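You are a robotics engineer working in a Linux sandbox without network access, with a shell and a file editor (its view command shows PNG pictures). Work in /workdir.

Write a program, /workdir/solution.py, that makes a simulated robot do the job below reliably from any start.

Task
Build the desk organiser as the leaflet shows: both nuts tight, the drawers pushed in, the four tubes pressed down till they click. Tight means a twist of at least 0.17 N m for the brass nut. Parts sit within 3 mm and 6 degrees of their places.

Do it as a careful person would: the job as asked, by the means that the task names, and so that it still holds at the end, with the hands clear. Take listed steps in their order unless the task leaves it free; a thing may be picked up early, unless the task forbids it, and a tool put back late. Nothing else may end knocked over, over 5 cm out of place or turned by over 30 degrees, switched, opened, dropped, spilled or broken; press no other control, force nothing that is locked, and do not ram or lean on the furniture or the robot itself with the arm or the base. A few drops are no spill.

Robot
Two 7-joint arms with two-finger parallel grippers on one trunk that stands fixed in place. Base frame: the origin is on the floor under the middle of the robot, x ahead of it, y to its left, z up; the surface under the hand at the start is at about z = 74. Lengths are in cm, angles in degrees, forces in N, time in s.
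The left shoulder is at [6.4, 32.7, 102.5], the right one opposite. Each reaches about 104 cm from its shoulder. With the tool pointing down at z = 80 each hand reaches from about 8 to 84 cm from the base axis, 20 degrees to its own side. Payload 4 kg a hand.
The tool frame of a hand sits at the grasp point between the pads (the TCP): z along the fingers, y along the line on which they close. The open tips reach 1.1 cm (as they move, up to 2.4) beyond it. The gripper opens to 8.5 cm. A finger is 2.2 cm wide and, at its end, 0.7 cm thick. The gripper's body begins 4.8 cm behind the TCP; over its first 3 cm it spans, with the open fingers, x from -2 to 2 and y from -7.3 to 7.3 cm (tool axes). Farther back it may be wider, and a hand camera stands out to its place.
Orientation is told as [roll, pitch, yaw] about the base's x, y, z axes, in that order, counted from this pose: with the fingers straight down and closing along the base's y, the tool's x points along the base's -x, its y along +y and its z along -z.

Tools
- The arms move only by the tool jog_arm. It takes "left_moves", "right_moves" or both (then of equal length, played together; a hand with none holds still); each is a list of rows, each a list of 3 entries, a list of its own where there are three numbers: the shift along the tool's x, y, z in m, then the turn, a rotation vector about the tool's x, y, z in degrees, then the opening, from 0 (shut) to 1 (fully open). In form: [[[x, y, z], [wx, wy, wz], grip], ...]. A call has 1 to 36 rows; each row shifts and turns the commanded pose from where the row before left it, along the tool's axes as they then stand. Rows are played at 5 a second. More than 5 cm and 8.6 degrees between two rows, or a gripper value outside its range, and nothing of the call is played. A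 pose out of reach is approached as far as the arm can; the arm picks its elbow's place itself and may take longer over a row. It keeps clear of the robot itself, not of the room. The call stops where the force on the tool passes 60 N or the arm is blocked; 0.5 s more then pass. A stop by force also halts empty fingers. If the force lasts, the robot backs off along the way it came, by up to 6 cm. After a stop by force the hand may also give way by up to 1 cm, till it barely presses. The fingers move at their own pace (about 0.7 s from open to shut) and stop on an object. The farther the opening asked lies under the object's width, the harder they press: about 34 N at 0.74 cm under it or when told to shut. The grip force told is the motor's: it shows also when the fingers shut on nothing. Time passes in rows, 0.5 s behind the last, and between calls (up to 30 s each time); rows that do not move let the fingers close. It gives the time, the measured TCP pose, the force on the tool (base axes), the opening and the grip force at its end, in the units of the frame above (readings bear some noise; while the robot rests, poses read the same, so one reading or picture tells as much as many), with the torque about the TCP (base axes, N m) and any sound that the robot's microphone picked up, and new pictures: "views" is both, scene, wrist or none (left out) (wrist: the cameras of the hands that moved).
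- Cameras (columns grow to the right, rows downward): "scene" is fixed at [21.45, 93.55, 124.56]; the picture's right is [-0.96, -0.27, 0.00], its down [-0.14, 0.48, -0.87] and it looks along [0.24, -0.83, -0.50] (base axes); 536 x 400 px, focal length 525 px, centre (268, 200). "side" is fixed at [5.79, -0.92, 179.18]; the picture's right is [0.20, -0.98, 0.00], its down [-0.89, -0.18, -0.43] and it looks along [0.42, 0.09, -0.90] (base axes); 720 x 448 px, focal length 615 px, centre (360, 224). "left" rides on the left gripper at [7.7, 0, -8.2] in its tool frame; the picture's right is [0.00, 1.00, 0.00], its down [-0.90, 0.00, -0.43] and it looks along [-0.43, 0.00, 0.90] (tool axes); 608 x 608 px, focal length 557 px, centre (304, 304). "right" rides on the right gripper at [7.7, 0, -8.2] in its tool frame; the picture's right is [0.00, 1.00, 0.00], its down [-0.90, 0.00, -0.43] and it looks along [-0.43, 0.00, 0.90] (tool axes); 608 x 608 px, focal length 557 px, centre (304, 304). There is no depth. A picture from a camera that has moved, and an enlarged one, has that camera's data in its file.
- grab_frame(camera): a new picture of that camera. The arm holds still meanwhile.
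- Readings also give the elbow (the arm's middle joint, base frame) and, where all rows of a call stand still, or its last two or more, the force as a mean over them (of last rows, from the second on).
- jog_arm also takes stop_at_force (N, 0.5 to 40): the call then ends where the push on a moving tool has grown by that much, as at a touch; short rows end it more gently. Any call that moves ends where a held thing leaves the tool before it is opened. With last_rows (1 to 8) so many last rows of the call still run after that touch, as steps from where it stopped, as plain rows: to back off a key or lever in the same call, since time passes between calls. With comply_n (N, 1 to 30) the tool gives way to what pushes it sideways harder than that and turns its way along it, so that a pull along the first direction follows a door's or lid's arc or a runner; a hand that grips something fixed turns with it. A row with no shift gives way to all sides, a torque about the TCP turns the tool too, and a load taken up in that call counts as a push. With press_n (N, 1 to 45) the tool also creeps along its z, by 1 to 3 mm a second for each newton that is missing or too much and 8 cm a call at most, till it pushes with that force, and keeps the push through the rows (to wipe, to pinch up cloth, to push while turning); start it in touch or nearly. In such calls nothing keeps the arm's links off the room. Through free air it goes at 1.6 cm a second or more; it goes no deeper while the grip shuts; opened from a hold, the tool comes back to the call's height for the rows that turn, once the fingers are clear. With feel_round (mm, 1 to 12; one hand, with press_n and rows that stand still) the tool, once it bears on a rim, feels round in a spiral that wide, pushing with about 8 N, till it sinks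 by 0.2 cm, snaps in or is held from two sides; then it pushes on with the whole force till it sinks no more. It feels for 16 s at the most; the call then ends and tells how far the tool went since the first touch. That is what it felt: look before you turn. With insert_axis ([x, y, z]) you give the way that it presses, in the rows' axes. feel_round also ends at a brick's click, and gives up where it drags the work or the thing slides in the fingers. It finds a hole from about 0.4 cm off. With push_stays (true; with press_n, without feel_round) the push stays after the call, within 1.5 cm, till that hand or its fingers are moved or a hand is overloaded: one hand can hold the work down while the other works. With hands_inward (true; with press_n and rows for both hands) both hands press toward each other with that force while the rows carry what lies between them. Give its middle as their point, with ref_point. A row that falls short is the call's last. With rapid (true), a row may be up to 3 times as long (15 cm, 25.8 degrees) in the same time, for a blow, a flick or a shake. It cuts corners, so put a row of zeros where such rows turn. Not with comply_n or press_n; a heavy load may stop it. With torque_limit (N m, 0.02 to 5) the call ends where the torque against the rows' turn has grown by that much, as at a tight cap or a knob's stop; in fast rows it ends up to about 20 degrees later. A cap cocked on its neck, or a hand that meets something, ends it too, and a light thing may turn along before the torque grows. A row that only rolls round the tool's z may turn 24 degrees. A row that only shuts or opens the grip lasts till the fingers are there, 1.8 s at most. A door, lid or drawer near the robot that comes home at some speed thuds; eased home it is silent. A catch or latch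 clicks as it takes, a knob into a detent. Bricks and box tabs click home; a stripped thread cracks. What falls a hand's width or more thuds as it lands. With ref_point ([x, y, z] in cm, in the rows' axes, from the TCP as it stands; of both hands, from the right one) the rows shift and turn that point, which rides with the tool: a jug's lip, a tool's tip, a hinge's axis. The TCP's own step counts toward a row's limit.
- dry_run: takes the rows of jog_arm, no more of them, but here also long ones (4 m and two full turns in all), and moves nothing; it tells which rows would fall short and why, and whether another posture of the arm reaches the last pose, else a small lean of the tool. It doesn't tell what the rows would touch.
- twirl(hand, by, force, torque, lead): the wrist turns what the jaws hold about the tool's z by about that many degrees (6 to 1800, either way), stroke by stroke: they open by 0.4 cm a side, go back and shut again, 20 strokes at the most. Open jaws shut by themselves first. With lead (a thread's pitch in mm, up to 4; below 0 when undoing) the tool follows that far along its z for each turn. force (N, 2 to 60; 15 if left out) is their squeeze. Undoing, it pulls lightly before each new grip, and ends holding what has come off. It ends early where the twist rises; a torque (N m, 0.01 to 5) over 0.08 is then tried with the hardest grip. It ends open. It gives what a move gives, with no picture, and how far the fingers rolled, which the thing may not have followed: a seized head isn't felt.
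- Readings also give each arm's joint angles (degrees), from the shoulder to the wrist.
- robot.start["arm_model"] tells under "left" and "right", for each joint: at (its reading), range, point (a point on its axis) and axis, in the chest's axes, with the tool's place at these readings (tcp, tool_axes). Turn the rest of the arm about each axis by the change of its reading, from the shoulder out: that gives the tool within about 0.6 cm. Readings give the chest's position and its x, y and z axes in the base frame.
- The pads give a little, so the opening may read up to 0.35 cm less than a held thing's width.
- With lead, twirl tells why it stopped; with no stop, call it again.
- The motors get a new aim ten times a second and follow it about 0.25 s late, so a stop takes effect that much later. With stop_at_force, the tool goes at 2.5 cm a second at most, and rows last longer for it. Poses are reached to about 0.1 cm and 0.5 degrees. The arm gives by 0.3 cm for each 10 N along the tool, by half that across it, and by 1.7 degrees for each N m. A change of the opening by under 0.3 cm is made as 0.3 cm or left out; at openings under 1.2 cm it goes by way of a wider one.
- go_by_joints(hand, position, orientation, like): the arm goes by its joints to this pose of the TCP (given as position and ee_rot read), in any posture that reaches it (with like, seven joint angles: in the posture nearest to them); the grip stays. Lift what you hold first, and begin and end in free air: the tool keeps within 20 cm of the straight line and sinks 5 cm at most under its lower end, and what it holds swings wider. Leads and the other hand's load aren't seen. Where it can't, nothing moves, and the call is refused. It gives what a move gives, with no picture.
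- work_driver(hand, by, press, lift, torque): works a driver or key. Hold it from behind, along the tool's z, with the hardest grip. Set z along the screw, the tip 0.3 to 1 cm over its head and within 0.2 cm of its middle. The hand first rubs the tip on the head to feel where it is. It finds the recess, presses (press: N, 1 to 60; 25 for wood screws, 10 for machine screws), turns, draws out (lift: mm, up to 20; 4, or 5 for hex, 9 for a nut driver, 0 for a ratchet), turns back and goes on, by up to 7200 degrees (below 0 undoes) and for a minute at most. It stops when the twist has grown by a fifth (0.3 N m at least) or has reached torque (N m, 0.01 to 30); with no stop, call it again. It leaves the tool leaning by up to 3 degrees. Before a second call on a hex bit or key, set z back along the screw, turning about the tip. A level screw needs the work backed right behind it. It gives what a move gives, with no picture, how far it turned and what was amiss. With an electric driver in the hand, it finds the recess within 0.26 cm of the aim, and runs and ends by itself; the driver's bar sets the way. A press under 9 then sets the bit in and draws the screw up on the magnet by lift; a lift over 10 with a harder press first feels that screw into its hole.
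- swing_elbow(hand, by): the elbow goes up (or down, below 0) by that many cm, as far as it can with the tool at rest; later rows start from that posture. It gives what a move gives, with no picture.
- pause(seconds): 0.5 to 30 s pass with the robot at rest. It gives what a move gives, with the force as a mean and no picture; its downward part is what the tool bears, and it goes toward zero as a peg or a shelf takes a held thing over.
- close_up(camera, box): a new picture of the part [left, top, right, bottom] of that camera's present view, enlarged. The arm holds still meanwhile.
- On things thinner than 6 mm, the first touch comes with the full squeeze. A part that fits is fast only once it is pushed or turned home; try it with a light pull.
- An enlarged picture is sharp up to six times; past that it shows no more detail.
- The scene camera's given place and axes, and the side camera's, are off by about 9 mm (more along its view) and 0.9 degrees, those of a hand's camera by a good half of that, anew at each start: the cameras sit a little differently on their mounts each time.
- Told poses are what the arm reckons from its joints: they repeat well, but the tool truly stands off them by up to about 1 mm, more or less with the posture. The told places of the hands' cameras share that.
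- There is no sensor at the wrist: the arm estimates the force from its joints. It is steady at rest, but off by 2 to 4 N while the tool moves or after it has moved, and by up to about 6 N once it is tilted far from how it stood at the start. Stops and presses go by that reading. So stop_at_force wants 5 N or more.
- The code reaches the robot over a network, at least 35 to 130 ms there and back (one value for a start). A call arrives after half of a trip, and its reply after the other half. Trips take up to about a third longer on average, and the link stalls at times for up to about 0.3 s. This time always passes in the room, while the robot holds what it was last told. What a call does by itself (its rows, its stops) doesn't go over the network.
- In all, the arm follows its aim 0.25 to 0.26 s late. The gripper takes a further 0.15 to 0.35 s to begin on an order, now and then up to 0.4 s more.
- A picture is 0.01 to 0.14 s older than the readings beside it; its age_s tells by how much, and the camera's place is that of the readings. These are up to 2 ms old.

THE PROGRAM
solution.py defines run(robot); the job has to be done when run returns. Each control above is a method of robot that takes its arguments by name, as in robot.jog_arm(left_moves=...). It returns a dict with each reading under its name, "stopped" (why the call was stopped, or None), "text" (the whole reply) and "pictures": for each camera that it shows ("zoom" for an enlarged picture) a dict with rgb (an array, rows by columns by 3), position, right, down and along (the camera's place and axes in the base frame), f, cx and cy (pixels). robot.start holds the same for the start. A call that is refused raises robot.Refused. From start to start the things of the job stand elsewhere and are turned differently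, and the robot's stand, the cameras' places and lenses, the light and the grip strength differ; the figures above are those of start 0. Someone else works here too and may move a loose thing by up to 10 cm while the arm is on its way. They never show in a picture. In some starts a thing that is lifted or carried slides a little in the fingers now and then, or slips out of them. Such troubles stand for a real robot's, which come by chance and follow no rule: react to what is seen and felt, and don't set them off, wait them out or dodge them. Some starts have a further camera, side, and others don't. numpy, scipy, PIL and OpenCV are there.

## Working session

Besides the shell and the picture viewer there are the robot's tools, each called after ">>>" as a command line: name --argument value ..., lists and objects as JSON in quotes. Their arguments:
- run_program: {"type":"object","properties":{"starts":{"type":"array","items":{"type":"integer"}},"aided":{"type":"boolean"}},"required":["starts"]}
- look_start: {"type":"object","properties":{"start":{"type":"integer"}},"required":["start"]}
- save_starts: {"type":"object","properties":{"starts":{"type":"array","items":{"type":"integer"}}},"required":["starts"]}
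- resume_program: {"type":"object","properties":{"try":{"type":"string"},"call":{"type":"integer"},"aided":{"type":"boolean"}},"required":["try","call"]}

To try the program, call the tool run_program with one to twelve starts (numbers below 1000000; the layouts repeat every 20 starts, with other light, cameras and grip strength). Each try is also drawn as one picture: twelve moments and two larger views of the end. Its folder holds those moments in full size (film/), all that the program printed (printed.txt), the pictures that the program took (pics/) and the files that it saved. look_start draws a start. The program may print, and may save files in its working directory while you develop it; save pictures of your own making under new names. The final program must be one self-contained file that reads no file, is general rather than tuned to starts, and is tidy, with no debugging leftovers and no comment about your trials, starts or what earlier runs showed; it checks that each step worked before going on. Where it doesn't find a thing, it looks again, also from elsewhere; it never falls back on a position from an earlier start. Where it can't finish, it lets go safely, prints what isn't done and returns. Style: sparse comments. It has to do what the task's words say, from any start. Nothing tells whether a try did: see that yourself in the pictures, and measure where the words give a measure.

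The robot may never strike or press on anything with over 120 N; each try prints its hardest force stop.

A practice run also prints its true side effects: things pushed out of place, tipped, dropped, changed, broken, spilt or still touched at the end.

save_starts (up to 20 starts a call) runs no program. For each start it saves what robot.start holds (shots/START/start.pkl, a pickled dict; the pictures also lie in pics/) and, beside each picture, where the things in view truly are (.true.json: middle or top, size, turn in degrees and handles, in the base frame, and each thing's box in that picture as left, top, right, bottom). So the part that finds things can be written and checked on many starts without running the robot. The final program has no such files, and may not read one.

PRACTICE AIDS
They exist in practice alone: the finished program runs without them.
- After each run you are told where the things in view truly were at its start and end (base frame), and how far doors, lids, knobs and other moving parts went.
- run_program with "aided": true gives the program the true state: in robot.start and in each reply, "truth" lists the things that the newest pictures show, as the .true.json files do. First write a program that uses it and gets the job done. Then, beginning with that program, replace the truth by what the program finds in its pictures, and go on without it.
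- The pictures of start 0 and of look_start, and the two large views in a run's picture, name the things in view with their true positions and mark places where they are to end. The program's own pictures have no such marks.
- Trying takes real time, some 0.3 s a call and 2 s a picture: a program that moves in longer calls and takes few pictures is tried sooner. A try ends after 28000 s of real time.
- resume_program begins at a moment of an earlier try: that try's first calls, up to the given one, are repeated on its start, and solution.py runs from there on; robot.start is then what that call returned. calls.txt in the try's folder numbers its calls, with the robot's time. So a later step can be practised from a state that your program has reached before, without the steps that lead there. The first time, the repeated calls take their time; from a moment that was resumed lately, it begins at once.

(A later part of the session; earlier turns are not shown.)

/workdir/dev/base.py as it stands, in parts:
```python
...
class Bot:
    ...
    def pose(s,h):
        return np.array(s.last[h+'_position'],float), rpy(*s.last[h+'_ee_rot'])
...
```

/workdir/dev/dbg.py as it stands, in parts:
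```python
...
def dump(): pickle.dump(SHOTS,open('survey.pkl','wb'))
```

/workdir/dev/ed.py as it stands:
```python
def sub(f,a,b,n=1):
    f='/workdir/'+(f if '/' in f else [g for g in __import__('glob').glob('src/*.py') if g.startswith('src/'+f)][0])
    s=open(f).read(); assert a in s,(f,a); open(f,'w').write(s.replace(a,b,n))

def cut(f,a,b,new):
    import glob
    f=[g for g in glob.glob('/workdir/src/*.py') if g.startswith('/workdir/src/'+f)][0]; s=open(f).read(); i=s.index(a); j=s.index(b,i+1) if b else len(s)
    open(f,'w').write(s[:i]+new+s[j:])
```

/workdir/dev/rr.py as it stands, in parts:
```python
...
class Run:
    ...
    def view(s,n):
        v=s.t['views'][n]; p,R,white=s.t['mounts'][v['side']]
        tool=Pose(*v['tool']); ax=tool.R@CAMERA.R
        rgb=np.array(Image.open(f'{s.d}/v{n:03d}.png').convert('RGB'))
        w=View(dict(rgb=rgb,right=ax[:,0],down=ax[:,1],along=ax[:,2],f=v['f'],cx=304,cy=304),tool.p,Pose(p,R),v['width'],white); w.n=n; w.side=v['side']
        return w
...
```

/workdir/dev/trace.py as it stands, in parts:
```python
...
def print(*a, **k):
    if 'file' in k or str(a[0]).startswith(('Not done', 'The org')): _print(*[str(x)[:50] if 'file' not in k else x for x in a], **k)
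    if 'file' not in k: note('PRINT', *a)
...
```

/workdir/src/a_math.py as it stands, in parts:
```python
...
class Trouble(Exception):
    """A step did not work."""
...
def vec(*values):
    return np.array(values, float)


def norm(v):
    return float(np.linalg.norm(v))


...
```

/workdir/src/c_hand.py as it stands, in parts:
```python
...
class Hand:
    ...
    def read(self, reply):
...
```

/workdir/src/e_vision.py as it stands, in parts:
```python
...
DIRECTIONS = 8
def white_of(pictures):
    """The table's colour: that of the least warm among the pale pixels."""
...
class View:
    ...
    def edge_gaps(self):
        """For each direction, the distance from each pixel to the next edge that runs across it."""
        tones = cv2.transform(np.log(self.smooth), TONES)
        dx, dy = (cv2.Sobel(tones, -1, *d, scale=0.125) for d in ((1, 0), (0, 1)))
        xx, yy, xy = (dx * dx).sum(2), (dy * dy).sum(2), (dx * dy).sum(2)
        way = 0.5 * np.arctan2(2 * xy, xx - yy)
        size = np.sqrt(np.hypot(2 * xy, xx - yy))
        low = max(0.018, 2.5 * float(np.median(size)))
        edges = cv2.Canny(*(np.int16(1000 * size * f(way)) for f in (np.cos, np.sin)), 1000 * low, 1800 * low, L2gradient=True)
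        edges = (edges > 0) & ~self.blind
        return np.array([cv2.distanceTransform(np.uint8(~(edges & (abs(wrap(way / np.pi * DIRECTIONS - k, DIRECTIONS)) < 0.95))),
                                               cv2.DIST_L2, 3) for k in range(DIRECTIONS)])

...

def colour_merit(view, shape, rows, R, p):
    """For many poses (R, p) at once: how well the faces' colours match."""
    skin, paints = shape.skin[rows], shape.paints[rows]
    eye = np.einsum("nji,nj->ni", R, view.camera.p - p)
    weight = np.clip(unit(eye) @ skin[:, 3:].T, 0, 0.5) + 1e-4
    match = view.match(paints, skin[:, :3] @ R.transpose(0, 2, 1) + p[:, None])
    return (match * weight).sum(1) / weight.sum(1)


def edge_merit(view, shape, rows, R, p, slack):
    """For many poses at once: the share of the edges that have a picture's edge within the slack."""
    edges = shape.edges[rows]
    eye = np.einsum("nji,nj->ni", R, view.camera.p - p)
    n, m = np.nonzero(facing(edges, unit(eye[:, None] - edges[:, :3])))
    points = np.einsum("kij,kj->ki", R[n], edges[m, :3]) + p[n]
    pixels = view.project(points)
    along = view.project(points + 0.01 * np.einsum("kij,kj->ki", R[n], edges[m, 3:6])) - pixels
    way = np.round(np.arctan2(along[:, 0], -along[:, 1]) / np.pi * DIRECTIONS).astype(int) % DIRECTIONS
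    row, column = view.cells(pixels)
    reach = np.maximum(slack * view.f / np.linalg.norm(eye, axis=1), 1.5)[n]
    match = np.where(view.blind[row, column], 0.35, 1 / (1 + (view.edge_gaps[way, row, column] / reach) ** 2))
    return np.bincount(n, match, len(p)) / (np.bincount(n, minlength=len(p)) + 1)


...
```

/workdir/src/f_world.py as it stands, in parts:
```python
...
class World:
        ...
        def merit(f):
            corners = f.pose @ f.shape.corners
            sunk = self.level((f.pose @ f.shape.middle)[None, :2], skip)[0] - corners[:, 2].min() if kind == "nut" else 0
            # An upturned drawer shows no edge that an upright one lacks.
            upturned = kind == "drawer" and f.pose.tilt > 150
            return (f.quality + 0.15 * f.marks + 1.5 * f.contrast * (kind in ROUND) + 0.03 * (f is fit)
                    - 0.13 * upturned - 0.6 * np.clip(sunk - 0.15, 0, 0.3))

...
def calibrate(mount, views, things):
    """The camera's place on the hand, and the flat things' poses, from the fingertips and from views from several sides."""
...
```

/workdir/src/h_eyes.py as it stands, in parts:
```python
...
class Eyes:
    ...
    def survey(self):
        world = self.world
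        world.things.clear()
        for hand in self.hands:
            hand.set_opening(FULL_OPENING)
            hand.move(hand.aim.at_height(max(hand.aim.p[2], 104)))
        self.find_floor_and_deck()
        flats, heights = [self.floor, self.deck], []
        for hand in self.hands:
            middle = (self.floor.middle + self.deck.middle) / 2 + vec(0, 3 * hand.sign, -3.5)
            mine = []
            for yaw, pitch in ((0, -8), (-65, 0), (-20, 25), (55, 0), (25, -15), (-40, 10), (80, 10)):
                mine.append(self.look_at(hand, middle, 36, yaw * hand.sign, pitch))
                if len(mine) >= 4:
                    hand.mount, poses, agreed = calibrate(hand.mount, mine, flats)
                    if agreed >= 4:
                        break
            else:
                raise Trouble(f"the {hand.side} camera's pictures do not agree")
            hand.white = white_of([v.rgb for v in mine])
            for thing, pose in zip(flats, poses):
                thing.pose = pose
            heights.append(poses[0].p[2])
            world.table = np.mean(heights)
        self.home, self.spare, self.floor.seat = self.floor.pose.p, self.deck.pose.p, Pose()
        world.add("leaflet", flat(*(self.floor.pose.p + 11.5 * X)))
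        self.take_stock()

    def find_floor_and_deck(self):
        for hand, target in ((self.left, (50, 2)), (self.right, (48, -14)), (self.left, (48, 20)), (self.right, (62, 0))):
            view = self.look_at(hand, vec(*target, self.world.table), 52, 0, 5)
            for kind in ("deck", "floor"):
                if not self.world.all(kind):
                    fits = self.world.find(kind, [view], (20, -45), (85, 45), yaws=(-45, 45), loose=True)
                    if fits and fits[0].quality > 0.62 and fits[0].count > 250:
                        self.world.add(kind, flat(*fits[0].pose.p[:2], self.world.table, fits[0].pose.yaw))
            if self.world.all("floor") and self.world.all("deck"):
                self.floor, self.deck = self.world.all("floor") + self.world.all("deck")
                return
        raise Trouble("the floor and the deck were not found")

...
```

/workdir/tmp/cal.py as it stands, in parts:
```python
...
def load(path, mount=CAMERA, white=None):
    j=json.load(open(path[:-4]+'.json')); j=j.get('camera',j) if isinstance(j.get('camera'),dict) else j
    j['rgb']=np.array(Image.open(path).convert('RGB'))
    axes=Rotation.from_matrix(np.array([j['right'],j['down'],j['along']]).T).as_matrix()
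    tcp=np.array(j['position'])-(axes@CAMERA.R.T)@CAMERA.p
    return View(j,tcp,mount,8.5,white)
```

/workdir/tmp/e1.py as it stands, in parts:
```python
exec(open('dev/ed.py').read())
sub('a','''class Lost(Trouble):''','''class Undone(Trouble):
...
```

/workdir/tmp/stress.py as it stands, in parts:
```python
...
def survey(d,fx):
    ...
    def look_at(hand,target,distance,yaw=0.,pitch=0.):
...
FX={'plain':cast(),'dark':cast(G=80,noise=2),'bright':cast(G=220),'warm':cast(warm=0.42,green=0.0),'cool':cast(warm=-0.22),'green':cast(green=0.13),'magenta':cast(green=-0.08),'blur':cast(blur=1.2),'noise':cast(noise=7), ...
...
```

>>> run_program --starts '[237,240,241,242,243,244,245,246,247,248,249,250]'

```text
start 237: the program ran to its end; ended at 1906 s after 717 calls; force stops 0; side effects: none; picture: runs/057_start237/film.png
truly, at the start (base frame, cm): organiser floor middle [50.7, -4.0, 77.6], turned -90.0 degrees; handled deck middle [35.0, -4.0, 77.9], turned -90.0 degrees; side wall middle [53.6, 32.0, 77.4], turned -95.0 degrees; side wall middle [53.2, 27.5, 77.4], turned -95.0 degrees; side wall middle [52.9, 23.1, 77.4], turned -95.0 degrees; little drawer middle [39.3, -26.4, 77.2], turned -90.0 degrees; little drawer middle [35.1, -39.2, 77.2], turned 131.0 degrees; forked cheek middle [42.1, 32.9, 77.1], turned -95.0 degrees; forked cheek middle [41.8, 28.5, 77.1], turned -95.0 degrees; tape reel middle [40.0, 19.6, 76.9], turned -95.0 degrees; note divider middle [52.3, 16.6, 78.6], turned -95.0 degrees; brass nut middle [43.5, 39.2, 74.7], turned 177.0 degrees; brass nut middle [34.3, 30.7, 76.0], turned 58.0 degrees; pencil tube middle [54.0, -35.3, 79.4], turned 90.0 degrees; pencil tube middle [54.0, -24.1, 79.4], turned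 90.0 degrees; pencil tube middle [56.0, -47.7, 75.5], turned -155.0 degrees
truly, at the end (base frame, cm): organiser floor middle [50.7, -4.0, 77.6], turned -90.0 degrees; handled deck middle [51.5, -3.9, 83.4], turned -90.0 degrees; side wall middle [51.5, 6.0, 77.4], turned -90.0 degrees; side wall middle [51.5, -4.0, 77.4], turned -90.0 degrees; side wall middle [51.5, -14.0, 77.4], turned -90.0 degrees; little drawer middle [50.4, 0.9, 77.2], turned -90.0 degrees; little drawer middle [50.4, -8.9, 77.2], turned -90.0 degrees; forked cheek middle [51.5, -9.6, 82.2], turned -90.0 degrees; forked cheek middle [51.5, -6.7, 82.2], turned -90.0 degrees; tape reel middle [51.5, -8.1, 83.5], turned -90.0 degrees; note divider middle [51.5, -12.2, 83.7], turned -90.0 degrees; brass nut middle [53.5, -15.9, 81.1], turned 21.0 degrees; brass nut middle [53.6, 7.9, 81.1], turned -60.0 degrees; pencil tube middle [54.2, 3.7, 84.5], turned 156.0 degrees; pencil tube middle [54.2, -1.0, 84.5], turned 120.0 degrees; pencil tube middle [48.8, 3.8, 83.0], turned 5.0 degrees
The organiser is built.

start 240: the program ran to its end; ended at 1361 s after 590 calls; force stops 0; side effects: none; picture: runs/057_start240/film.png
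truly, at the start (base frame, cm): organiser floor middle [55.7, 11.0, 77.6], turned -90.0 degrees; handled deck middle [40.0, 11.0, 77.9], turned -90.0 degrees; side wall middle [58.4, 46.7, 77.4], turned -95.0 degrees; side wall middle [58.0, 42.3, 77.4], turned -95.0 degrees; side wall middle [57.5, 37.8, 77.4], turned -95.0 degrees; little drawer middle [43.4, -11.0, 77.2], turned -88.0 degrees; little drawer middle [37.8, -25.2, 77.2], turned -9.0 degrees; forked cheek middle [46.9, 47.8, 77.1], turned -95.0 degrees; forked cheek middle [46.5, 43.4, 77.1], turned -95.0 degrees; tape reel middle [44.7, 34.5, 76.9], turned -95.0 degrees; note divider middle [56.9, 31.3, 78.6], turned -95.0 degrees; brass nut middle [40.9, 50.7, 76.0], turned -67.0 degrees; brass nut middle [39.2, 38.5, 76.0], turned -10.0 degrees; pencil tube middle [58.4, -19.3, 79.4], turned 92.0 degrees; pencil tube middle [58.0, -8.1, 79.4], turned 92.0 degrees; pencil tube middle [53.6, -33.9, 75.5], turned 149.0 degrees
truly, at the end (base frame, cm): organiser floor middle [55.7, 11.2, 77.6], turned -90.0 degrees; handled deck middle [56.6, 11.3, 83.4], turned -90.0 degrees; side wall middle [56.5, 21.2, 77.4], turned -90.0 degrees; side wall middle [56.6, 11.2, 77.4], turned -90.0 degrees; side wall middle [56.6, 1.2, 77.4], turned -90.0 degrees; little drawer middle [55.4, 16.3, 77.2], turned -90.0 degrees; little drawer middle [55.4, 6.3, 77.2], turned -90.0 degrees; forked cheek middle [56.6, 5.7, 82.2], turned -90.0 degrees; forked cheek middle [56.6, 8.5, 82.2], turned -90.0 degrees; tape reel middle [56.6, 7.0, 83.5], turned -90.0 degrees; note divider middle [56.6, 3.1, 83.7], turned -89.0 degrees; brass nut middle [58.6, -0.7, 81.1], turned -2.0 degrees; brass nut middle [58.5,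 23.1, 81.1], turned -35.0 degrees; pencil tube middle [59.3, 19.0, 84.5], turned 92.0 degrees; pencil tube middle [59.3, 14.3, 84.5], turned 122.0 degrees; pencil tube middle [53.9, 18.9, 83.0], turned 30.0 degrees
The organiser is built.

start 241: the program ran to its end; ended at 1295 s after 537 calls; force stops 0; side effects: none; picture: runs/057_start241/film.png
truly, at the start (base frame, cm): organiser floor middle [59.6, -0.5, 77.6], turned -92.0 degrees; handled deck middle [45.0, 1.0, 77.9], turned -90.0 degrees; side wall middle [61.2, 37.8, 77.4], turned -89.0 degrees; side wall middle [61.3, 33.3, 77.4], turned -89.0 degrees; side wall middle [61.4, 28.8, 77.4], turned -89.0 degrees; little drawer middle [46.0, -23.0, 77.2], turned -112.0 degrees; little drawer middle [54.2, -37.5, 77.2], turned -71.0 degrees; forked cheek middle [49.7, 37.6, 77.1], turned -89.0 degrees; forked cheek middle [49.8, 33.1, 77.1], turned -89.0 degrees; tape reel middle [49.0, 24.1, 76.9], turned -89.0 degrees; note divider middle [61.6, 22.3, 78.6], turned -89.0 degrees; brass nut middle [43.6, 40.1, 76.0], turned 16.0 degrees; brass nut middle [45.7, 29.5, 76.0], turned 168.0 degrees; pencil tube middle [65.2, -31.2, 79.4], turned 92.0 degrees; pencil tube middle [64.8, -20.0, 79.4], turned 92.0 degrees; pencil tube middle [65.0, -25.6, 77.9], turned 92.0 degrees
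truly, at the end (base frame, cm): organiser floor middle [59.8, -0.3, 77.6], turned -93.0 degrees; handled deck middle [60.7, -0.3, 83.4], turned -93.0 degrees; side wall middle [61.2, 9.6, 77.4], turned -93.0 degrees; side wall middle [60.7, -0.4, 77.4], turned -93.0 degrees; side wall middle [60.2, -10.3, 77.4], turned -93.0 degrees; little drawer middle [59.8, 4.8, 77.2], turned -93.0 degrees; little drawer middle [59.3, -5.3, 77.2], turned -93.0 degrees; forked cheek middle [60.4, -5.9, 82.2], turned -93.0 degrees; forked cheek middle [60.6, -3.1, 82.2], turned -93.0 degrees; tape reel middle [60.6, -4.5, 83.5], turned -93.0 degrees; note divider middle [60.3, -8.5, 83.7], turned -93.0 degrees; brass nut middle [62.1, -12.3, 81.1], turned 38.0 degrees; brass nut middle [63.3, 11.4, 81.1], turned 136.0 degrees; pencil tube middle [63.8, 7.2, 84.5], turned 134.0 degrees; pencil tube middle [63.6, 2.5, 84.5], turned 119.0 degrees; pencil tube middle [58.4, 7.5, 83.0], turned 79.0 degrees
The organiser is built.

start 242: the program ran to its end; ended at 1492 s after 623 calls; force stops 0; side effects: none; picture: runs/057_start242/film.png
truly, at the start (base frame, cm): organiser floor middle [65.7, 1.0, 77.6], turned -90.0 degrees; handled deck middle [50.0, 1.0, 77.9], turned -90.0 degrees; side wall middle [66.3, 37.2, 77.4], turned -87.0 degrees; side wall middle [66.6, 32.7, 77.4], turned -87.0 degrees; side wall middle [66.8, 28.2, 77.4], turned -87.0 degrees; little drawer middle [55.2, -22.9, 77.2], turned -86.0 degrees; little drawer middle [52.4, -38.3, 77.2], turned 106.0 degrees; forked cheek middle [54.9, 36.7, 77.1], turned -87.0 degrees; forked cheek middle [55.1, 32.2, 77.1], turned -87.0 degrees; tape reel middle [54.5, 23.1, 76.9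], turned -87.0 degrees; note divider middle [67.1, 21.7, 78.6], turned -87.0 degrees; brass nut middle [48.8, 37.0, 76.0], turned 84.0 degrees; brass nut middle [47.7, 29.3, 76.0], turned 93.0 degrees; pencil tube middle [70.4, -30.8, 79.4], turned 94.0 degrees; pencil tube middle [69.7, -19.6, 79.4], turned 94.0 degrees; pencil tube middle [70.1, -25.2, 77.9], turned 94.0 degrees
truly, at the end (base frame, cm): organiser floor middle [65.6, 1.0, 77.6], turned -90.0 degrees; handled deck middle [66.5, 1.0, 83.4], turned -90.0 degrees; side wall middle [66.4, 11.0, 77.4], turned -90.0 degrees; side wall middle [66.5, 1.0, 77.4], turned -90.0 degrees; side wall middle [66.5, -9.0, 77.4], turned -90.0 degrees; little drawer middle [65.3, 6.1, 77.2], turned -90.0 degrees; little drawer middle [65.3, -3.9, 77.2], turned -90.0 degrees; forked cheek middle [66.5, -4.6, 82.2], turned -90.0 degrees; forked cheek middle [66.5, -1.7, 82.2], turned -90.0 degrees; tape reel middle [66.4, -3.2, 83.5], turned -90.0 degrees; note divider middle [66.5, -7.1, 83.7], turned -90.0 degrees; brass nut middle [68.5, -10.9, 81.1], turned 130.0 degrees; brass nut middle [68.5, 12.9, 81.1], turned -99.0 degrees; pencil tube middle [69.2, 8.7, 84.5], turned 140.0 degrees; pencil tube middle [69.2, 4.0, 84.5], turned 124.0 degrees; pencil tube middle [63.8, 8.7, 83.0], turned 64.0 degrees
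The organiser is built.

start 243: the program ran to its end; ended at 1340 s after 562 calls; force stops 0; side effects: none; picture: runs/057_start243/film.png
truly, at the start (base frame, cm): organiser floor middle [60.6, 1.0, 77.6], turned -90.0 degrees; handled deck middle [45.0, 1.0, 77.9], turned -90.0 degrees; side wall middle [61.9, 36.8, 77.4], turned -97.0 degrees; side wall middle [61.3, 32.4, 77.4], turned -97.0 degrees; side wall middle [60.8, 27.9, 77.4], turned -97.0 degrees; little drawer middle [42.2, -23.7, 77.2], turned -116.0 degrees; little drawer middle [54.3, -37.3, 77.2], turned -37.0 degrees; forked cheek middle [50.5, 38.2, 77.1], turned -97.0 degrees; forked cheek middle [49.9, 33.8, 77.1], turned -97.0 degrees; tape reel middle [47.8, 24.9, 76.9], turned -97.0 degrees; note divider middle [60.0, 21.4, 78.6], turned -97.0 degrees; brass nut middle [44.7, 34.6, 76.0], turned -154.0 degrees; brass nut middle [43.0, 29.9, 76.0], turned -109.0 degrees; pencil tube middle [75.9, -29.6, 75.5], turned 96.0 degrees; pencil tube middle [62.3, -19.4, 79.4], turned 97.0 degrees; pencil tube middle [63.0, -24.9, 77.9], turned 97.0 degrees
truly, at the end (base frame, cm): organiser floor middle [60.7, 1.0, 77.6], turned -90.0 degrees; handled deck middle [61.6, 1.1, 83.4], turned -90.0 degrees; side wall middle [61.5, 11.1, 77.4], turned -90.0 degrees; side wall middle [61.6, 1.1, 77.4], turned -90.0 degrees; side wall middle [61.6, -8.9, 77.4], turned -89.0 degrees; little drawer middle [60.4, 6.1, 77.2], turned -90.0 degrees; little drawer middle [60.5, -3.9, 77.2], turned -90.0 degrees; forked cheek middle [61.6, -4.5, 82.2], turned -89.0 degrees; forked cheek middle [61.6, -1.7, 82.2], turned -89.0 degrees; tape reel middle [61.7, -3.1, 83.5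], turned -89.0 degrees; note divider middle [61.6, -7.1, 83.7], turned -89.0 degrees; brass nut middle [63.7, -10.8, 81.1], turned -107.0 degrees; brass nut middle [63.5, 13.0, 81.1], turned -156.0 degrees; pencil tube middle [64.2, 8.8, 84.5], turned 36.0 degrees; pencil tube middle [64.3, 4.1, 84.5], turned 131.0 degrees; pencil tube middle [58.8, 8.8, 83.0], turned 97.0 degrees
The organiser is built.

start 244: the program ran to its end; ended at 1455 s after 569 calls; force stops 0; side effects: none; picture: runs/057_start244/film.png
truly, at the start (base frame, cm): organiser floor middle [55.3, 12.4, 77.6], turned -94.0 degrees; handled deck middle [40.0, 11.0, 77.9], turned -90.0 degrees; side wall middle [57.8, 48.3, 77.4], turned -89.0 degrees; side wall middle [57.9, 43.8, 77.4], turned -89.0 degrees; side wall middle [58.0, 39.3, 77.4], turned -89.0 degrees; little drawer middle [44.3, -11.4, 77.2], turned -90.0 degrees; little drawer middle [46.1, -30.1, 77.1], turned 26.0 degrees; forked cheek middle [46.3, 48.1, 77.1], turned -89.0 degrees; forked cheek middle [46.4, 43.6, 77.1], turned -89.0 degrees; tape reel middle [45.6, 34.5, 76.9], turned -89.0 degrees; note divider middle [58.1, 32.8, 78.6], turned -89.0 degrees; brass nut middle [40.2, 48.1, 76.0], turned 108.0 degrees; brass nut middle [39.0, 40.9, 76.0], turned 91.0 degrees; pencil tube middle [59.0, -20.3, 79.4], turned 90.0 degrees; pencil tube middle [59.0, -9.1, 79.4], turned 90.0 degrees; pencil tube middle [59.0, -14.7, 77.9], turned 90.0 degrees
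truly, at the end (base frame, cm): organiser floor middle [55.3, 12.8, 77.6], turned -94.0 degrees; handled deck middle [56.2, 12.7, 83.4], turned -94.0 degrees; side wall middle [56.9, 22.7, 77.4], turned -94.0 degrees; side wall middle [56.2, 12.7, 77.4], turned -94.0 degrees; side wall middle [55.5, 2.8, 77.4], turned -94.0 degrees; little drawer middle [55.4, 17.9, 77.2], turned -94.0 degrees; little drawer middle [54.7, 7.8, 77.2], turned -94.0 degrees; forked cheek middle [55.9, 7.1, 82.2], turned -94.0 degrees; forked cheek middle [56.1, 9.9, 82.2], turned -94.0 degrees; tape reel middle [56.0, 8.5, 83.5], turned -94.0 degrees; note divider middle [55.7, 4.5, 83.7], turned -94.0 degrees; brass nut middle [57.4, 0.7, 81.1], turned 147.0 degrees; brass nut middle [59.0, 24.5, 81.1], turned 40.0 degrees; pencil tube middle [59.4, 20.2, 84.5], turned 86.0 degrees; pencil tube middle [59.1, 15.5, 84.5], turned 117.0 degrees; pencil tube middle [54.0, 20.6, 83.0], turned 100.0 degrees
The organiser is built.

start 245: the program ran to its end; ended at 1572 s after 609 calls; force stops 0; side effects: none; picture: runs/057_start245/film.png
truly, at the start (base frame, cm): organiser floor middle [64.8, 0.8, 77.6], turned -88.0 degrees; handled deck middle [49.3, 0.9, 77.9], turned -95.0 degrees; side wall middle [66.5, 37.2, 77.4], turned -93.0 degrees; side wall middle [66.3, 32.7, 77.4], turned -93.0 degrees; side wall middle [66.1, 28.2, 77.4], turned -93.0 degrees; little drawer middle [54.3, -21.4, 77.2], turned -90.0 degrees; little drawer middle [54.3, -33.6, 77.2], turned -90.0 degrees; forked cheek middle [55.1, 37.8, 77.1], turned -93.0 degrees; forked cheek middle [54.8, 33.3, 77.1], turned -93.0 degrees; tape reel middle [53.4, 24.3, 76.9], turned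 -93.0 degrees; note divider middle [65.8, 21.8, 78.6], turned -93.0 degrees; brass nut middle [47.5, 37.1, 76.0], turned 87.0 degrees; brass nut middle [48.2, 41.0, 76.0], turned -13.0 degrees; pencil tube middle [69.0, -30.3, 79.4], turned 90.0 degrees; pencil tube middle [69.0, -19.1, 79.4], turned 90.0 degrees; pencil tube middle [54.0, -43.4, 75.5], turned 177.0 degrees
truly, at the end (base frame, cm): organiser floor middle [65.2, 0.7, 77.6], turned -89.0 degrees; handled deck middle [66.0, 0.7, 83.4], turned -89.0 degrees; side wall middle [65.9, 10.7, 77.4], turned -89.0 degrees; side wall middle [66.0, 0.7, 77.4], turned -89.0 degrees; side wall middle [66.2, -9.3, 77.4], turned -89.0 degrees; little drawer middle [64.8, 5.7, 77.2], turned -89.0 degrees; little drawer middle [64.9, -4.3, 77.2], turned -89.0 degrees; forked cheek middle [66.1, -4.9, 82.2], turned -89.0 degrees; forked cheek middle [66.1, -2.1, 82.2], turned -89.0 degrees; tape reel middle [66.1, -3.5, 83.5], turned -89.0 degrees; note divider middle [66.1, -7.5, 83.7], turned -89.0 degrees; brass nut middle [67.9, 12.6, 81.1], turned 15.0 degrees; brass nut middle [68.1, -11.2, 81.1], turned 31.0 degrees; pencil tube middle [68.6, 8.4, 84.5], turned 136.0 degrees; pencil tube middle [68.7, 3.7, 84.5], turned 121.0 degrees; pencil tube middle [63.2, 8.3, 83.0], turned 30.0 degrees
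The organiser is built.

start 246: the program ran to its end; ended at 1775 s after 651 calls; force stops 0; side effects: none; picture: runs/057_start246/film.png
truly, at the start (base frame, cm): organiser floor middle [51.4, -8.5, 77.6], turned -97.0 degrees; handled deck middle [34.9, -7.5, 77.9], turned -90.0 degrees; side wall middle [51.5, 28.0, 77.4], turned -90.0 degrees; side wall middle [51.5, 23.5, 77.4], turned -90.0 degrees; side wall middle [51.5, 19.0, 77.4], turned -90.0 degrees; little drawer middle [42.2, -31.8, 77.2], turned 100.0 degrees; little drawer middle [37.2, -47.5, 77.2], turned 19.0 degrees; forked cheek middle [40.0, 28.0, 77.1], turned -90.0 degrees; forked cheek middle [40.0, 23.5, 77.1], turned -90.0 degrees; tape reel middle [39.0, 14.5, 76.9], turned -90.0 degrees; note divider middle [51.5, 12.5, 78.6], turned -90.0 degrees; brass nut middle [35.1, 30.1, 76.0], turned 9.0 degrees; brass nut middle [50.4, 32.2, 75.3], turned -179.0 degrees; pencil tube middle [54.0, -40.3, 79.4], turned 90.0 degrees; pencil tube middle [54.0, -29.1, 79.4], turned 90.0 degrees; pencil tube middle [52.7, -52.8, 75.5], turned 89.0 degrees
truly, at the end (base frame, cm): organiser floor middle [51.4, -8.5, 77.6], turned -97.0 degrees; handled deck middle [52.2, -8.6, 83.4], turned -97.0 degrees; side wall middle [53.5, 1.3, 77.4], turned -97.0 degrees; side wall middle [52.2, -8.6, 77.4], turned -97.0 degrees; side wall middle [51.0, -18.5, 77.4], turned -97.0 degrees; little drawer middle [51.7, -3.4, 77.2], turned -97.0 degrees; little drawer middle [50.4, -13.4, 77.2], turned -97.0 degrees; forked cheek middle [51.5, -14.2, 82.2], turned -97.0 degrees; forked cheek middle [51.9, -11.4, 82.2], turned -97.0 degrees; tape reel middle [51.7, -12.7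, 83.5], turned -97.0 degrees; note divider middle [51.2, -16.7, 83.7], turned -97.0 degrees; brass nut middle [55.7, 3.0, 81.1], turned -44.0 degrees; brass nut middle [52.7, -20.6, 81.1], turned -75.0 degrees; pencil tube middle [55.9, -1.3, 84.5], turned 113.0 degrees; pencil tube middle [55.3, -5.9, 84.5], turned 113.0 degrees; pencil tube middle [50.5, -0.6, 83.0], turned 117.0 degrees
The organiser is built.

start 247: the program did not end by itself; ended at 126 s after 59 calls; force stops 0; side effects: none; picture: runs/057_start247/film.png
truly, at the start (base frame, cm): organiser floor middle [59.9, -2.4, 77.6], turned -90.0 degrees; handled deck middle [45.8, -2.6, 77.9], turned -93.0 degrees; side wall middle [64.3, 32.8, 77.4], turned -90.0 degrees; side wall middle [64.3, 28.3, 77.4], turned -90.0 degrees; side wall middle [64.3, 23.8, 77.4], turned -90.0 degrees; little drawer middle [49.3, -26.4, 77.2], turned -90.0 degrees; little drawer middle [47.1, -39.8, 77.2], turned -15.0 degrees; forked cheek middle [52.8, 32.8, 77.1], turned -90.0 degrees; forked cheek middle [52.8, 28.3, 77.1], turned -90.0 degrees; tape reel middle [51.8, 19.3, 76.9], turned -90.0 degrees; note divider middle [64.3, 17.3, 78.6], turned -90.0 degrees; brass nut middle [54.1, 23.9, 76.0], turned 84.0 degrees; brass nut middle [45.1, 27.9, 76.0], turned -170.0 degrees; pencil tube middle [79.3, -37.7, 75.5], turned -74.0 degrees; pencil tube middle [64.0, -24.1, 79.4], turned 90.0 degrees; pencil tube middle [53.2, -49.6, 75.5], turned -19.0 degrees
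truly, at the end (base frame, cm): organiser floor middle [59.9, -2.4, 77.6], turned -90.0 degrees; handled deck middle [45.8, -2.6, 77.9], turned -93.0 degrees; side wall middle [64.3, 32.8, 77.4], turned -90.0 degrees; side wall middle [64.3, 28.3, 77.4], turned -90.0 degrees; side wall middle [64.3, 23.8, 77.4], turned -90.0 degrees; little drawer middle [49.3, -26.4, 77.2], turned -90.0 degrees; little drawer middle [47.1, -39.8, 77.2], turned -15.0 degrees; forked cheek middle [52.8, 32.8, 77.1], turned -90.0 degrees; forked cheek middle [52.8, 28.3, 77.1], turned -90.0 degrees; tape reel middle [51.8, 19.3, 76.9], turned -90.0 degrees; note divider middle [64.3, 17.3, 78.6], turned -90.0 degrees; brass nut middle [54.1, 23.9, 76.0], turned 84.0 degrees; brass nut middle [45.1, 27.9, 76.0], turned -170.0 degrees; pencil tube middle [79.3, -37.7, 75.5], turned -74.0 degrees; pencil tube middle [64.0, -24.1, 79.4], turned 90.0 degrees; pencil tube middle [53.2, -49.6, 75.5], turned -19.0 degrees

start 248: the program did not end by itself; ended at 1181 s after 491 calls; force stops 0; side effects: og divider is still touched; picture: runs/057_start248/film.png
truly, at the start (base frame, cm): organiser floor middle [66.4, 12.4, 77.6], turned -89.0 degrees; handled deck middle [50.0, 11.0, 77.9], turned -90.0 degrees; side wall middle [69.1, 47.6, 77.4], turned -90.0 degrees; side wall middle [69.1, 43.1, 77.4], turned -90.0 degrees; side wall middle [69.1, 38.6, 77.4], turned -90.0 degrees; little drawer middle [54.6, -10.8, 77.2], turned -94.0 degrees; little drawer middle [51.0, -26.2, 77.2], turned -115.0 degrees; forked cheek middle [57.6, 47.6, 77.1], turned -90.0 degrees; forked cheek middle [57.6, 43.1, 77.1], turned -90.0 degrees; tape reel middle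 [56.6, 34.1, 76.9], turned -90.0 degrees; note divider middle [69.1, 32.1, 78.6], turned -90.0 degrees; brass nut middle [59.5, 39.0, 76.0], turned -140.0 degrees; brass nut middle [52.0, 42.0, 76.0], turned 60.0 degrees; pencil tube middle [68.7, -20.6, 79.4], turned 86.0 degrees; pencil tube middle [69.4, -9.5, 79.4], turned 86.0 degrees; pencil tube middle [69.0, -15.1, 77.9], turned 86.0 degrees
truly, at the end (base frame, cm): organiser floor middle [66.4, 12.5, 77.6], turned -89.0 degrees; handled deck middle [67.3, 12.5, 83.4], turned -89.0 degrees; side wall middle [67.1, 22.5, 77.4], turned -89.0 degrees; side wall middle [67.3, 12.5, 77.4], turned -89.0 degrees; side wall middle [67.5, 2.5, 77.4], turned -89.0 degrees; little drawer middle [66.0, 17.5, 77.2], turned -89.0 degrees; little drawer middle [66.2, 7.5, 77.2], turned -89.0 degrees; forked cheek middle [67.4, 6.9, 82.2], turned -89.0 degrees; forked cheek middle [67.3, 9.7, 82.2], turned -89.0 degrees; tape reel middle [56.6, 34.1, 76.9], turned -90.0 degrees; note divider middle [67.2, 4.3, 86.0], turned -88.0 degrees; brass nut middle [69.1, 24.4, 81.1], turned -156.0 degrees; brass nut middle [69.5, 0.6, 81.1], turned 115.0 degrees; pencil tube middle [69.8, 20.2, 84.5], turned 73.0 degrees; pencil tube middle [69.9, 15.5, 84.5], turned 48.0 degrees; pencil tube middle [64.4, 20.1, 83.0], turned 73.0 degrees

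start 249: the program ran to its end; ended at 1402 s after 551 calls; force stops 0; side effects: none; picture: runs/057_start249/film.png
truly, at the start (base frame, cm): organiser floor middle [45.6, 1.0, 77.6], turned -90.0 degrees; handled deck middle [31.5, 1.0, 77.9], turned -89.0 degrees; side wall middle [46.9, 37.4, 77.4], turned -89.0 degrees; side wall middle [47.1, 32.9, 77.4], turned -89.0 degrees; side wall middle [47.2, 28.4, 77.4], turned -89.0 degrees; little drawer middle [35.1, -20.9, 77.2], turned -89.0 degrees; little drawer middle [39.8, -33.2, 77.2], turned 85.0 degrees; forked cheek middle [35.5, 37.1, 77.1], turned -89.0 degrees; forked cheek middle [35.6, 32.6, 77.1], turned -89.0 degrees; tape reel middle [34.8, 23.5, 76.9], turned -89.0 degrees; note divider middle [47.3, 21.9, 78.6], turned -89.0 degrees; brass nut middle [32.7, 28.2, 76.0], turned 103.0 degrees; brass nut middle [28.7, 34.7, 76.0], turned -115.0 degrees; pencil tube middle [50.0, -29.5, 79.4], turned 91.0 degrees; pencil tube middle [49.8, -18.3, 79.4], turned 91.0 degrees; pencil tube middle [34.3, -43.6, 75.5], turned 126.0 degrees
truly, at the end (base frame, cm): organiser floor middle [45.8, 1.0, 77.6], turned -90.0 degrees; handled deck middle [46.6, 1.0, 83.4], turned -90.0 degrees; side wall middle [46.7, 11.0, 77.4], turned -90.0 degrees; side wall middle [46.6, 1.0, 77.4], turned -90.0 degrees; side wall middle [46.6, -9.0, 77.4], turned -90.0 degrees; little drawer middle [45.5, 6.0, 77.2], turned -90.0 degrees; little drawer middle [45.4, -4.0, 77.2], turned -90.0 degrees; forked cheek middle [46.6, -4.6, 82.2], turned -90.0 degrees; forked cheek middle [46.6, -1.8, 82.2], turned -90.0 degrees; tape reel middle [46.7, -3.3, 83.5], turned -90.0 degrees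; note divider middle [46.6, -7.2, 83.7], turned -90.0 degrees; brass nut middle [48.7, 12.9, 81.1], turned 14.0 degrees; brass nut middle [48.6, -10.9, 81.1], turned -66.0 degrees; pencil tube middle [49.4, 8.7, 84.5], turned 121.0 degrees; pencil tube middle [49.4, 4.0, 84.5], turned 121.0 degrees; pencil tube middle [44.0, 8.7, 83.0], turned 44.0 degrees
The organiser is built.

start 250: the program ran to its end; ended at 1502 s after 583 calls; force stops 0; side effects: none; picture: runs/057_start250/film.png
truly, at the start (base frame, cm): organiser floor middle [45.1, -8.8, 77.6], turned -89.0 degrees; handled deck middle [29.5, -8.5, 77.9], turned -90.0 degrees; side wall middle [47.3, 26.8, 77.4], turned -91.0 degrees; side wall middle [47.3, 22.3, 77.4], turned -91.0 degrees; side wall middle [47.2, 17.8, 77.4], turned -91.0 degrees; little drawer middle [32.3, -30.8, 77.2], turned -180.0 degrees; little drawer middle [30.3, -42.4, 77.2], turned 88.0 degrees; forked cheek middle [35.8, 26.9, 77.1], turned -91.0 degrees; forked cheek middle [35.8, 22.4, 77.1], turned -91.0 degrees; tape reel middle [34.7, 13.4, 76.9], turned -91.0 degrees; note divider middle [47.2, 11.3, 78.6], turned -91.0 degrees; brass nut middle [28.8, 28.8, 76.0], turned -74.0 degrees; brass nut middle [28.2, 19.9, 76.0], turned 89.0 degrees; pencil tube middle [49.0, -40.3, 79.4], turned 90.0 degrees; pencil tube middle [49.0, -29.1, 79.4], turned 90.0 degrees; pencil tube middle [38.8, -53.3, 75.5], turned 180.0 degrees
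truly, at the end (base frame, cm): organiser floor middle [45.3, -8.7, 77.6], turned -89.0 degrees; handled deck middle [46.1, -8.6, 83.4], turned -89.0 degrees; side wall middle [45.9, 1.3, 77.4], turned -89.0 degrees; side wall middle [46.1, -8.7, 77.4], turned -89.0 degrees; side wall middle [46.4, -18.7, 77.4], turned -89.0 degrees; little drawer middle [44.8, -3.6, 77.2], turned -89.0 degrees; little drawer middle [45.1, -13.6, 77.2], turned -89.0 degrees; forked cheek middle [46.3, -14.2, 82.2], turned -88.0 degrees; forked cheek middle [46.2, -11.4, 82.2], turned -89.0 degrees; tape reel middle [46.3, -12.8, 83.5], turned -88.0 degrees; note divider middle [46.4, -16.8, 83.7], turned -89.0 degrees; brass nut middle [48.4, -20.5, 81.1], turned -29.0 degrees; brass nut middle [47.8, 3.3, 81.1], turned -100.0 degrees; pencil tube middle [48.7, -0.9, 84.5], turned 61.0 degrees; pencil tube middle [48.8, -5.6, 84.5], turned 122.0 degrees; pencil tube middle [43.3, -1.0, 83.0], turned 31.0 degrees
The organiser is built.
```

```bash
cd /workdir; for s in 247 248; do d=runs/057_start$s; echo "== $s"; ls $d | grep -v -E '^v[0-9]+\.png|^state' | tr '\n' ' '; echo; tail -5 $d/printed.txt; tail -4 $d/calls.txt; tail -8 $d/log.txt | cut -c1-220; done; ls -ld --time-style=full-iso runs/057_*/ | awk '{print $7,$9}'; free -m; ps aux --sort=-rss | head -6 | cut -c1-200; dmesg 2>/dev/null | tail -8
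```

```text
== 247
calls.txt film film.png log.txt pics printed.txt solution.py 
56 115.8 s dry_run
57 123.6 s jog_arm
58 125.5 s jog_arm
59 125.6 s grab_frame
[116 c55 cpu19]   look 11 right [ 48.26 -33.28 109.13] y180.0 t170.2
[124 c57 cpu19]      jog_a r 36  [ 57.46 -40.32 108.49] [-0.2  5.4 84.4] F [ 0.6  3.4 -1.1] w 8.51 0.1 q [ -4  29   1  61   5  90 -90] 
[126 c58 cpu19]      jog_a r 7  [ 58.79 -41.28 108.4 ] [-0.2  5.  45.1] F [ 2.9  1.4 -1.7] w 8.51 0.0 q  
[126 c59 cpu19]   look 12 right [ 58.79 -41.28 108.4 ] y-134.9 t175.1
[126 c59 cpu21]   FIT 2 find divider [9, 10, 11, 12] [64.33 17.18 75.33] y-0.4 t0.4 q0.87 s0.88 c0.97 n439 
[126 c59 cpu24]   FIT 3 find reel [9, 10, 11, 12] [51.9  19.23 76.86] y-0.0 t0.4 q0.77 s0.95 c0.73 n258 
[126 c59 cpu43]   FIT 4 find drawer [9, 10, 11, 12] [ 47.28 -38.99  75.29] y75.1 t0.3 q0.94 s0.94 c0.94 n922 
[126 c59 cpu43]   FIT 5 find drawer [9, 10, 11, 12] [ 49.97 -26.29  75.33] y0.1 t0.3 q0.94 s0.94 c0.95 n907 
== 248
calls.txt film film.png log.txt pics printed.txt solution.py 
488 1176.9 s jog_arm
489 1177.0 s dry_run
490 1180.8 s jog_arm
491 1180.8 s grab_frame
[1172 c486 cpu135]   FIT 152 base organiser [92] [67.26 12.51 74.02] y1.5 t0.1 q0.79 s0.79 c0.97 n834 d[-0.04  0.02  0.03  0.06  0.03  0.04]
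[1172 c486 cpu135]      goal [67.08  4.3  88.13]
[1176 c487 cpu135]      jog_a l 2  [67.07  4.34 90.29] [ 0.1 -3.3  1.6] F [ 0.9 -0.7  0.5] w 0.59 39.0 q  
[1177 c488 cpu135]      jog_a r 1  [ 25.98 -56.04 106.03] [-0.2  0.  61.6] F [-1.9  0.7  0.9] w 8.53 0.0 q  
[1181 c490 cpu135]      jog_a r 16  [ 64.65 -13.35  99.04] [  0.1 -30.   81.8] F [-2.   0.1  0.6] w 8.53 0.1 q [ 25  44  43  69 -59  83 -78] 
[1181 c491 cpu135]   look 93 right [ 64.65 -13.35  99.04] y-98.2 t149.9
[1181 c491 cpu136]   FIT 153 base organiser [93] [67.34 12.39 73.92] y1.3 t0.0 q0.92 s0.93 c0.96 n426 d[ 0.07 -0.12 -0.1  -0.06 -0.03 -0.21]
[1181 c491 cpu136]   FIT 154 base organiser [93] [67.34 12.39 73.96] y1.3 t0.0 q0.92 s0.93 c0.96 n426 d[ 0.07 -0.12 -0.06 -0.06 -0.03 -0.21]
13:56:32.489111176 runs/057_start237/
13:48:20.249133282 runs/057_start240/
13:47:21.241135932 runs/057_start241/
13:50:09.805128362 runs/057_start242/
13:47:24.257135796 runs/057_start243/
13:49:20.125130593 runs/057_start244/
13:51:26.989124896 runs/057_start245/
13:52:19.937122518 runs/057_start246/
13:32:17.089176536 runs/057_start247/
13:45:51.185139976 runs/057_start248/
13:48:24.173133106 runs/057_start249/
13:49:12.353130942 runs/057_start250/
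               total        used        free      shared  buff/cache   available
Mem:            3984         348        3683          13         154        3636
Swap:              0           0           0
USER       PID %CPU %MEM    VSZ   RSS TTY      STAT START   TIME COMMAND
root         1  0.6  0.3  69552 15660 ?        S<Ll Dec27   8:12 /process_api --firecracker-init --addr 0.0.0.0:2024 --max-ws-buffer-size 32768 --block-local-connections --log-vsock-port 5002 --contro
agent    10670  0.0  0.1   7112  4228 ?        R    14:31   0:00 ps aux --sort=-rss
agent    10671  0.0  0.0   7696  3392 ?        S    14:31   0:00 head -6
agent    10672  0.0  0.0   7696  3364 ?        S    14:31   0:00 cut -c1-200
```

```bash
cd /workdir; grep -n "edge_gaps\|_merit(" src/*.py | cut -c1-150; sed -n '/^def some/,/^def [a-z_]*(/p' src/*.py | head -5; cp -r src tmp/src_057; cat > tmp/e.py <<'E'
exec(open('dev/ed.py').read())
sub('e', '''def colour_merit(view, shape, rows, R, p):
''', '''def in_batches(merit):
    """Lets a merit of many poses take little memory."""
    def batched(view, shape, rows, R, p, *more):
        size = 60000 // (len(rows) + 1)
        return np.concatenate([merit(view, shape, rows, R[i:i + size], p[i:i + size], *more)
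                               for i in range(0, max(len(p), 1), size)])

    return batched


@in_batches
def colour_merit(view, shape, rows, R, p):
''')
sub('e', '''def edge_merit(view, shape, rows, R, p, slack):
''', '''@in_batches
def edge_merit(view, shape, rows, R, p, slack):
''')
sub('e', '''cv2.DIST_L2, 3) for k in range(DIRECTIONS)])''', '''cv2.DIST_L2, 3).clip(0, 999) for k in range(DIRECTIONS)], np.float16)''')
cut('h', "        flats, heights = [self.floor, self.deck], []", "        self.home, self.spare,", '''        heights = []
        for hand in self.hands:
            self.calibrate_camera(hand)
            heights.append(self.floor.pose.p[2])
            world.table = np.mean(heights)
''')
sub('h', '''    def find_floor_and_deck(self):
''', '''    def calibrate_camera(self, hand):
        middle, views = (self.floor.middle + self.deck.middle) / 2 + vec(0, 3 * hand.sign, -3.5), []
        for yaw, pitch in ((0, -8), (-65, 0), (-20, 25), (55, 0), (25, -15), (-40, 10), (80, 10)):
            views.append(self.look_at(hand, middle, 36, yaw * hand.sign, pitch))
            if len(views) >= 4:
                hand.mount, poses, agreed = calibrate(hand.mount, views, [self.floor, self.deck])
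                if agreed >= 4:
                    hand.white = white_of([view.rgb for view in views])
                    self.floor.pose, self.deck.pose = poses
                    return
        raise Trouble(f"the {hand.side} camera's pictures do not agree")

    def find_floor_and_deck(self):
''')
E
cat > tmp/same.py <<'E'
exec(open('tmp/stress.py').read().split("if __name__")[0])
B,msg=survey('runs/055_start227',FX['plain'])
pickle.dump([(t.kind,t.middle) for t in B.world.things],open(sys.argv[1],'wb'))
E
(OMP_NUM_THREADS=1 python3 tmp/same.py tmp/old.pkl &) ; sleep 6; python3 tmp/e.py; dev/make.sh final; echo 'pickle.dump([(t.kind,t.middle) for t in B.world.things],open("tmp/new.pkl","wb"))' >> tmp/mem.py; OMP_NUM_THREADS=1 python3 tmp/mem.py; python3 -c "
import pickle,numpy as np
a,b=(pickle.load(open(f'tmp/{n}.pkl','rb')) for n in ('old','new'))
print(len(a),len(b),max(min(np.linalg.norm(p-q) for l,q in b if l==k) for k,p in a))"; sed -n '/    def survey/,/    def calibrate_camera/p' src/h_eyes.py
```

```text
src/e_vision.py:87:    def edge_gaps(self):
src/e_vision.py:270:def colour_merit(view, shape, rows, R, p):
src/e_vision.py:279:def edge_merit(view, shape, rows, R, p, slack):
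src/e_vision.py:290:    match = np.where(view.blind[row, column], 0.35, 1 / (1 + (view.edge_gaps[way, row, column] / reach) ** 2))
src/e_vision.py:316:            merit.append(np.minimum(colour_merit(view, shape, skin[:faces], R, p), 0.9)
src/e_vision.py:317:                         * (edge_merit(view, shape, edges[:rims], R, p, slack) if rims else 1))
src/e_vision.py:354:        merit = sum(np.minimum(colour_merit(v, shape, skin, R, p), 0.9) * edge_merit(v, shape, edges, R, p, size) for v in views)
src/e_vision.py:363:    return peaks(edge_merit(view, shape, rows[some(rows, 200)], R, p, slack), R, p, steps, most)
src/e_vision.py:393:    merit = (np.minimum(colour_merit(view, shape, some(shape.skin, 80), R, p), 0.9)
src/e_vision.py:394:             * edge_merit(view, shape, some(shape.edges, 200), R, p, 0.2))
def some(rows, n):
    return np.random.default_rng(0).permutation(len(rows))[:n]


def colour_merit(view, shape, rows, R, p):
libs 89
module 111 111
  search base 9 extra 48
survey 231 319 4
  swings base 10 extra 45
  slides base 22 extra 9
  shoves base 22 extra 10
end 232 319
20 20 0.0
    def survey(self):
        world = self.world
        world.things.clear()
        for hand in self.hands:
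            hand.set_opening(FULL_OPENING)
            hand.move(hand.aim.at_height(max(hand.aim.p[2], 104)))
        self.find_floor_and_deck()
        heights = []
        for hand in self.hands:
            self.calibrate_camera(hand)
            heights.append(self.floor.pose.p[2])
            world.table = np.mean(heights)
        self.home, self.spare, self.floor.seat = self.floor.pose.p, self.deck.pose.p, Pose()
        world.add("leaflet", flat(*(self.floor.pose.p + 11.5 * X)))
        self.take_stock()

    def calibrate_camera(self, hand):
```

```bash
cd /workdir; cat src/*.py | cmp - solution.py && echo "clean build"; cp solution.py tmp/final_058.py; grep -n -i -E "note\(|harness|trace|pickle|open\(|truth|debug|trial" solution.py; grep -n "^import\|^from" solution.py | tr '\n' ';'; echo; grep -n "#" solution.py | cut -c1-170
```

```text
clean build
2:import contextlib;3:import copy;4:import functools;5:import itertools;6:import re;8:import cv2;9:import numpy as np;10:from scipy.optimize import least_squares;11:from scipy.spatial.transform import Rotation;
625:# Frames: x to the back, y to the left, z up from the face that the part rests on when built in.
695:# Each paint is a stretch in (log red/green, log green/blue) with the table as white, and a width.
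869:        # Relative contrast peaks on an edge's dark side; the plain contrast gives its true place.
1116:# How things may rest: the pose on their support, the period of the yaw, the search step, and whether in a slot.
1130:# How they may also stand after a fall.
1255:            # An upturned drawer shows no edge that an upright one lacks.
1377:        # The wide search must not see the edges within the dark fingers.
1671:# Views of the table: the spot from the floor's middle, the distance, the yaw and the pitch.
2175:        # Where the hand lets go of the part.
2178:        # From here the part does not hide the places that it goes into.
2318:        # Where the fingers have failed at a part several times, it is slid to another place first.
2376:        # From the side, a finger hides a nut or the reel.
2464:            # A nut that bears on the deck alone levers its other end up, so both stop short of it at first.
2469:                # A weak grip slips before the full twist; the lesser ones still leave a margin.
```

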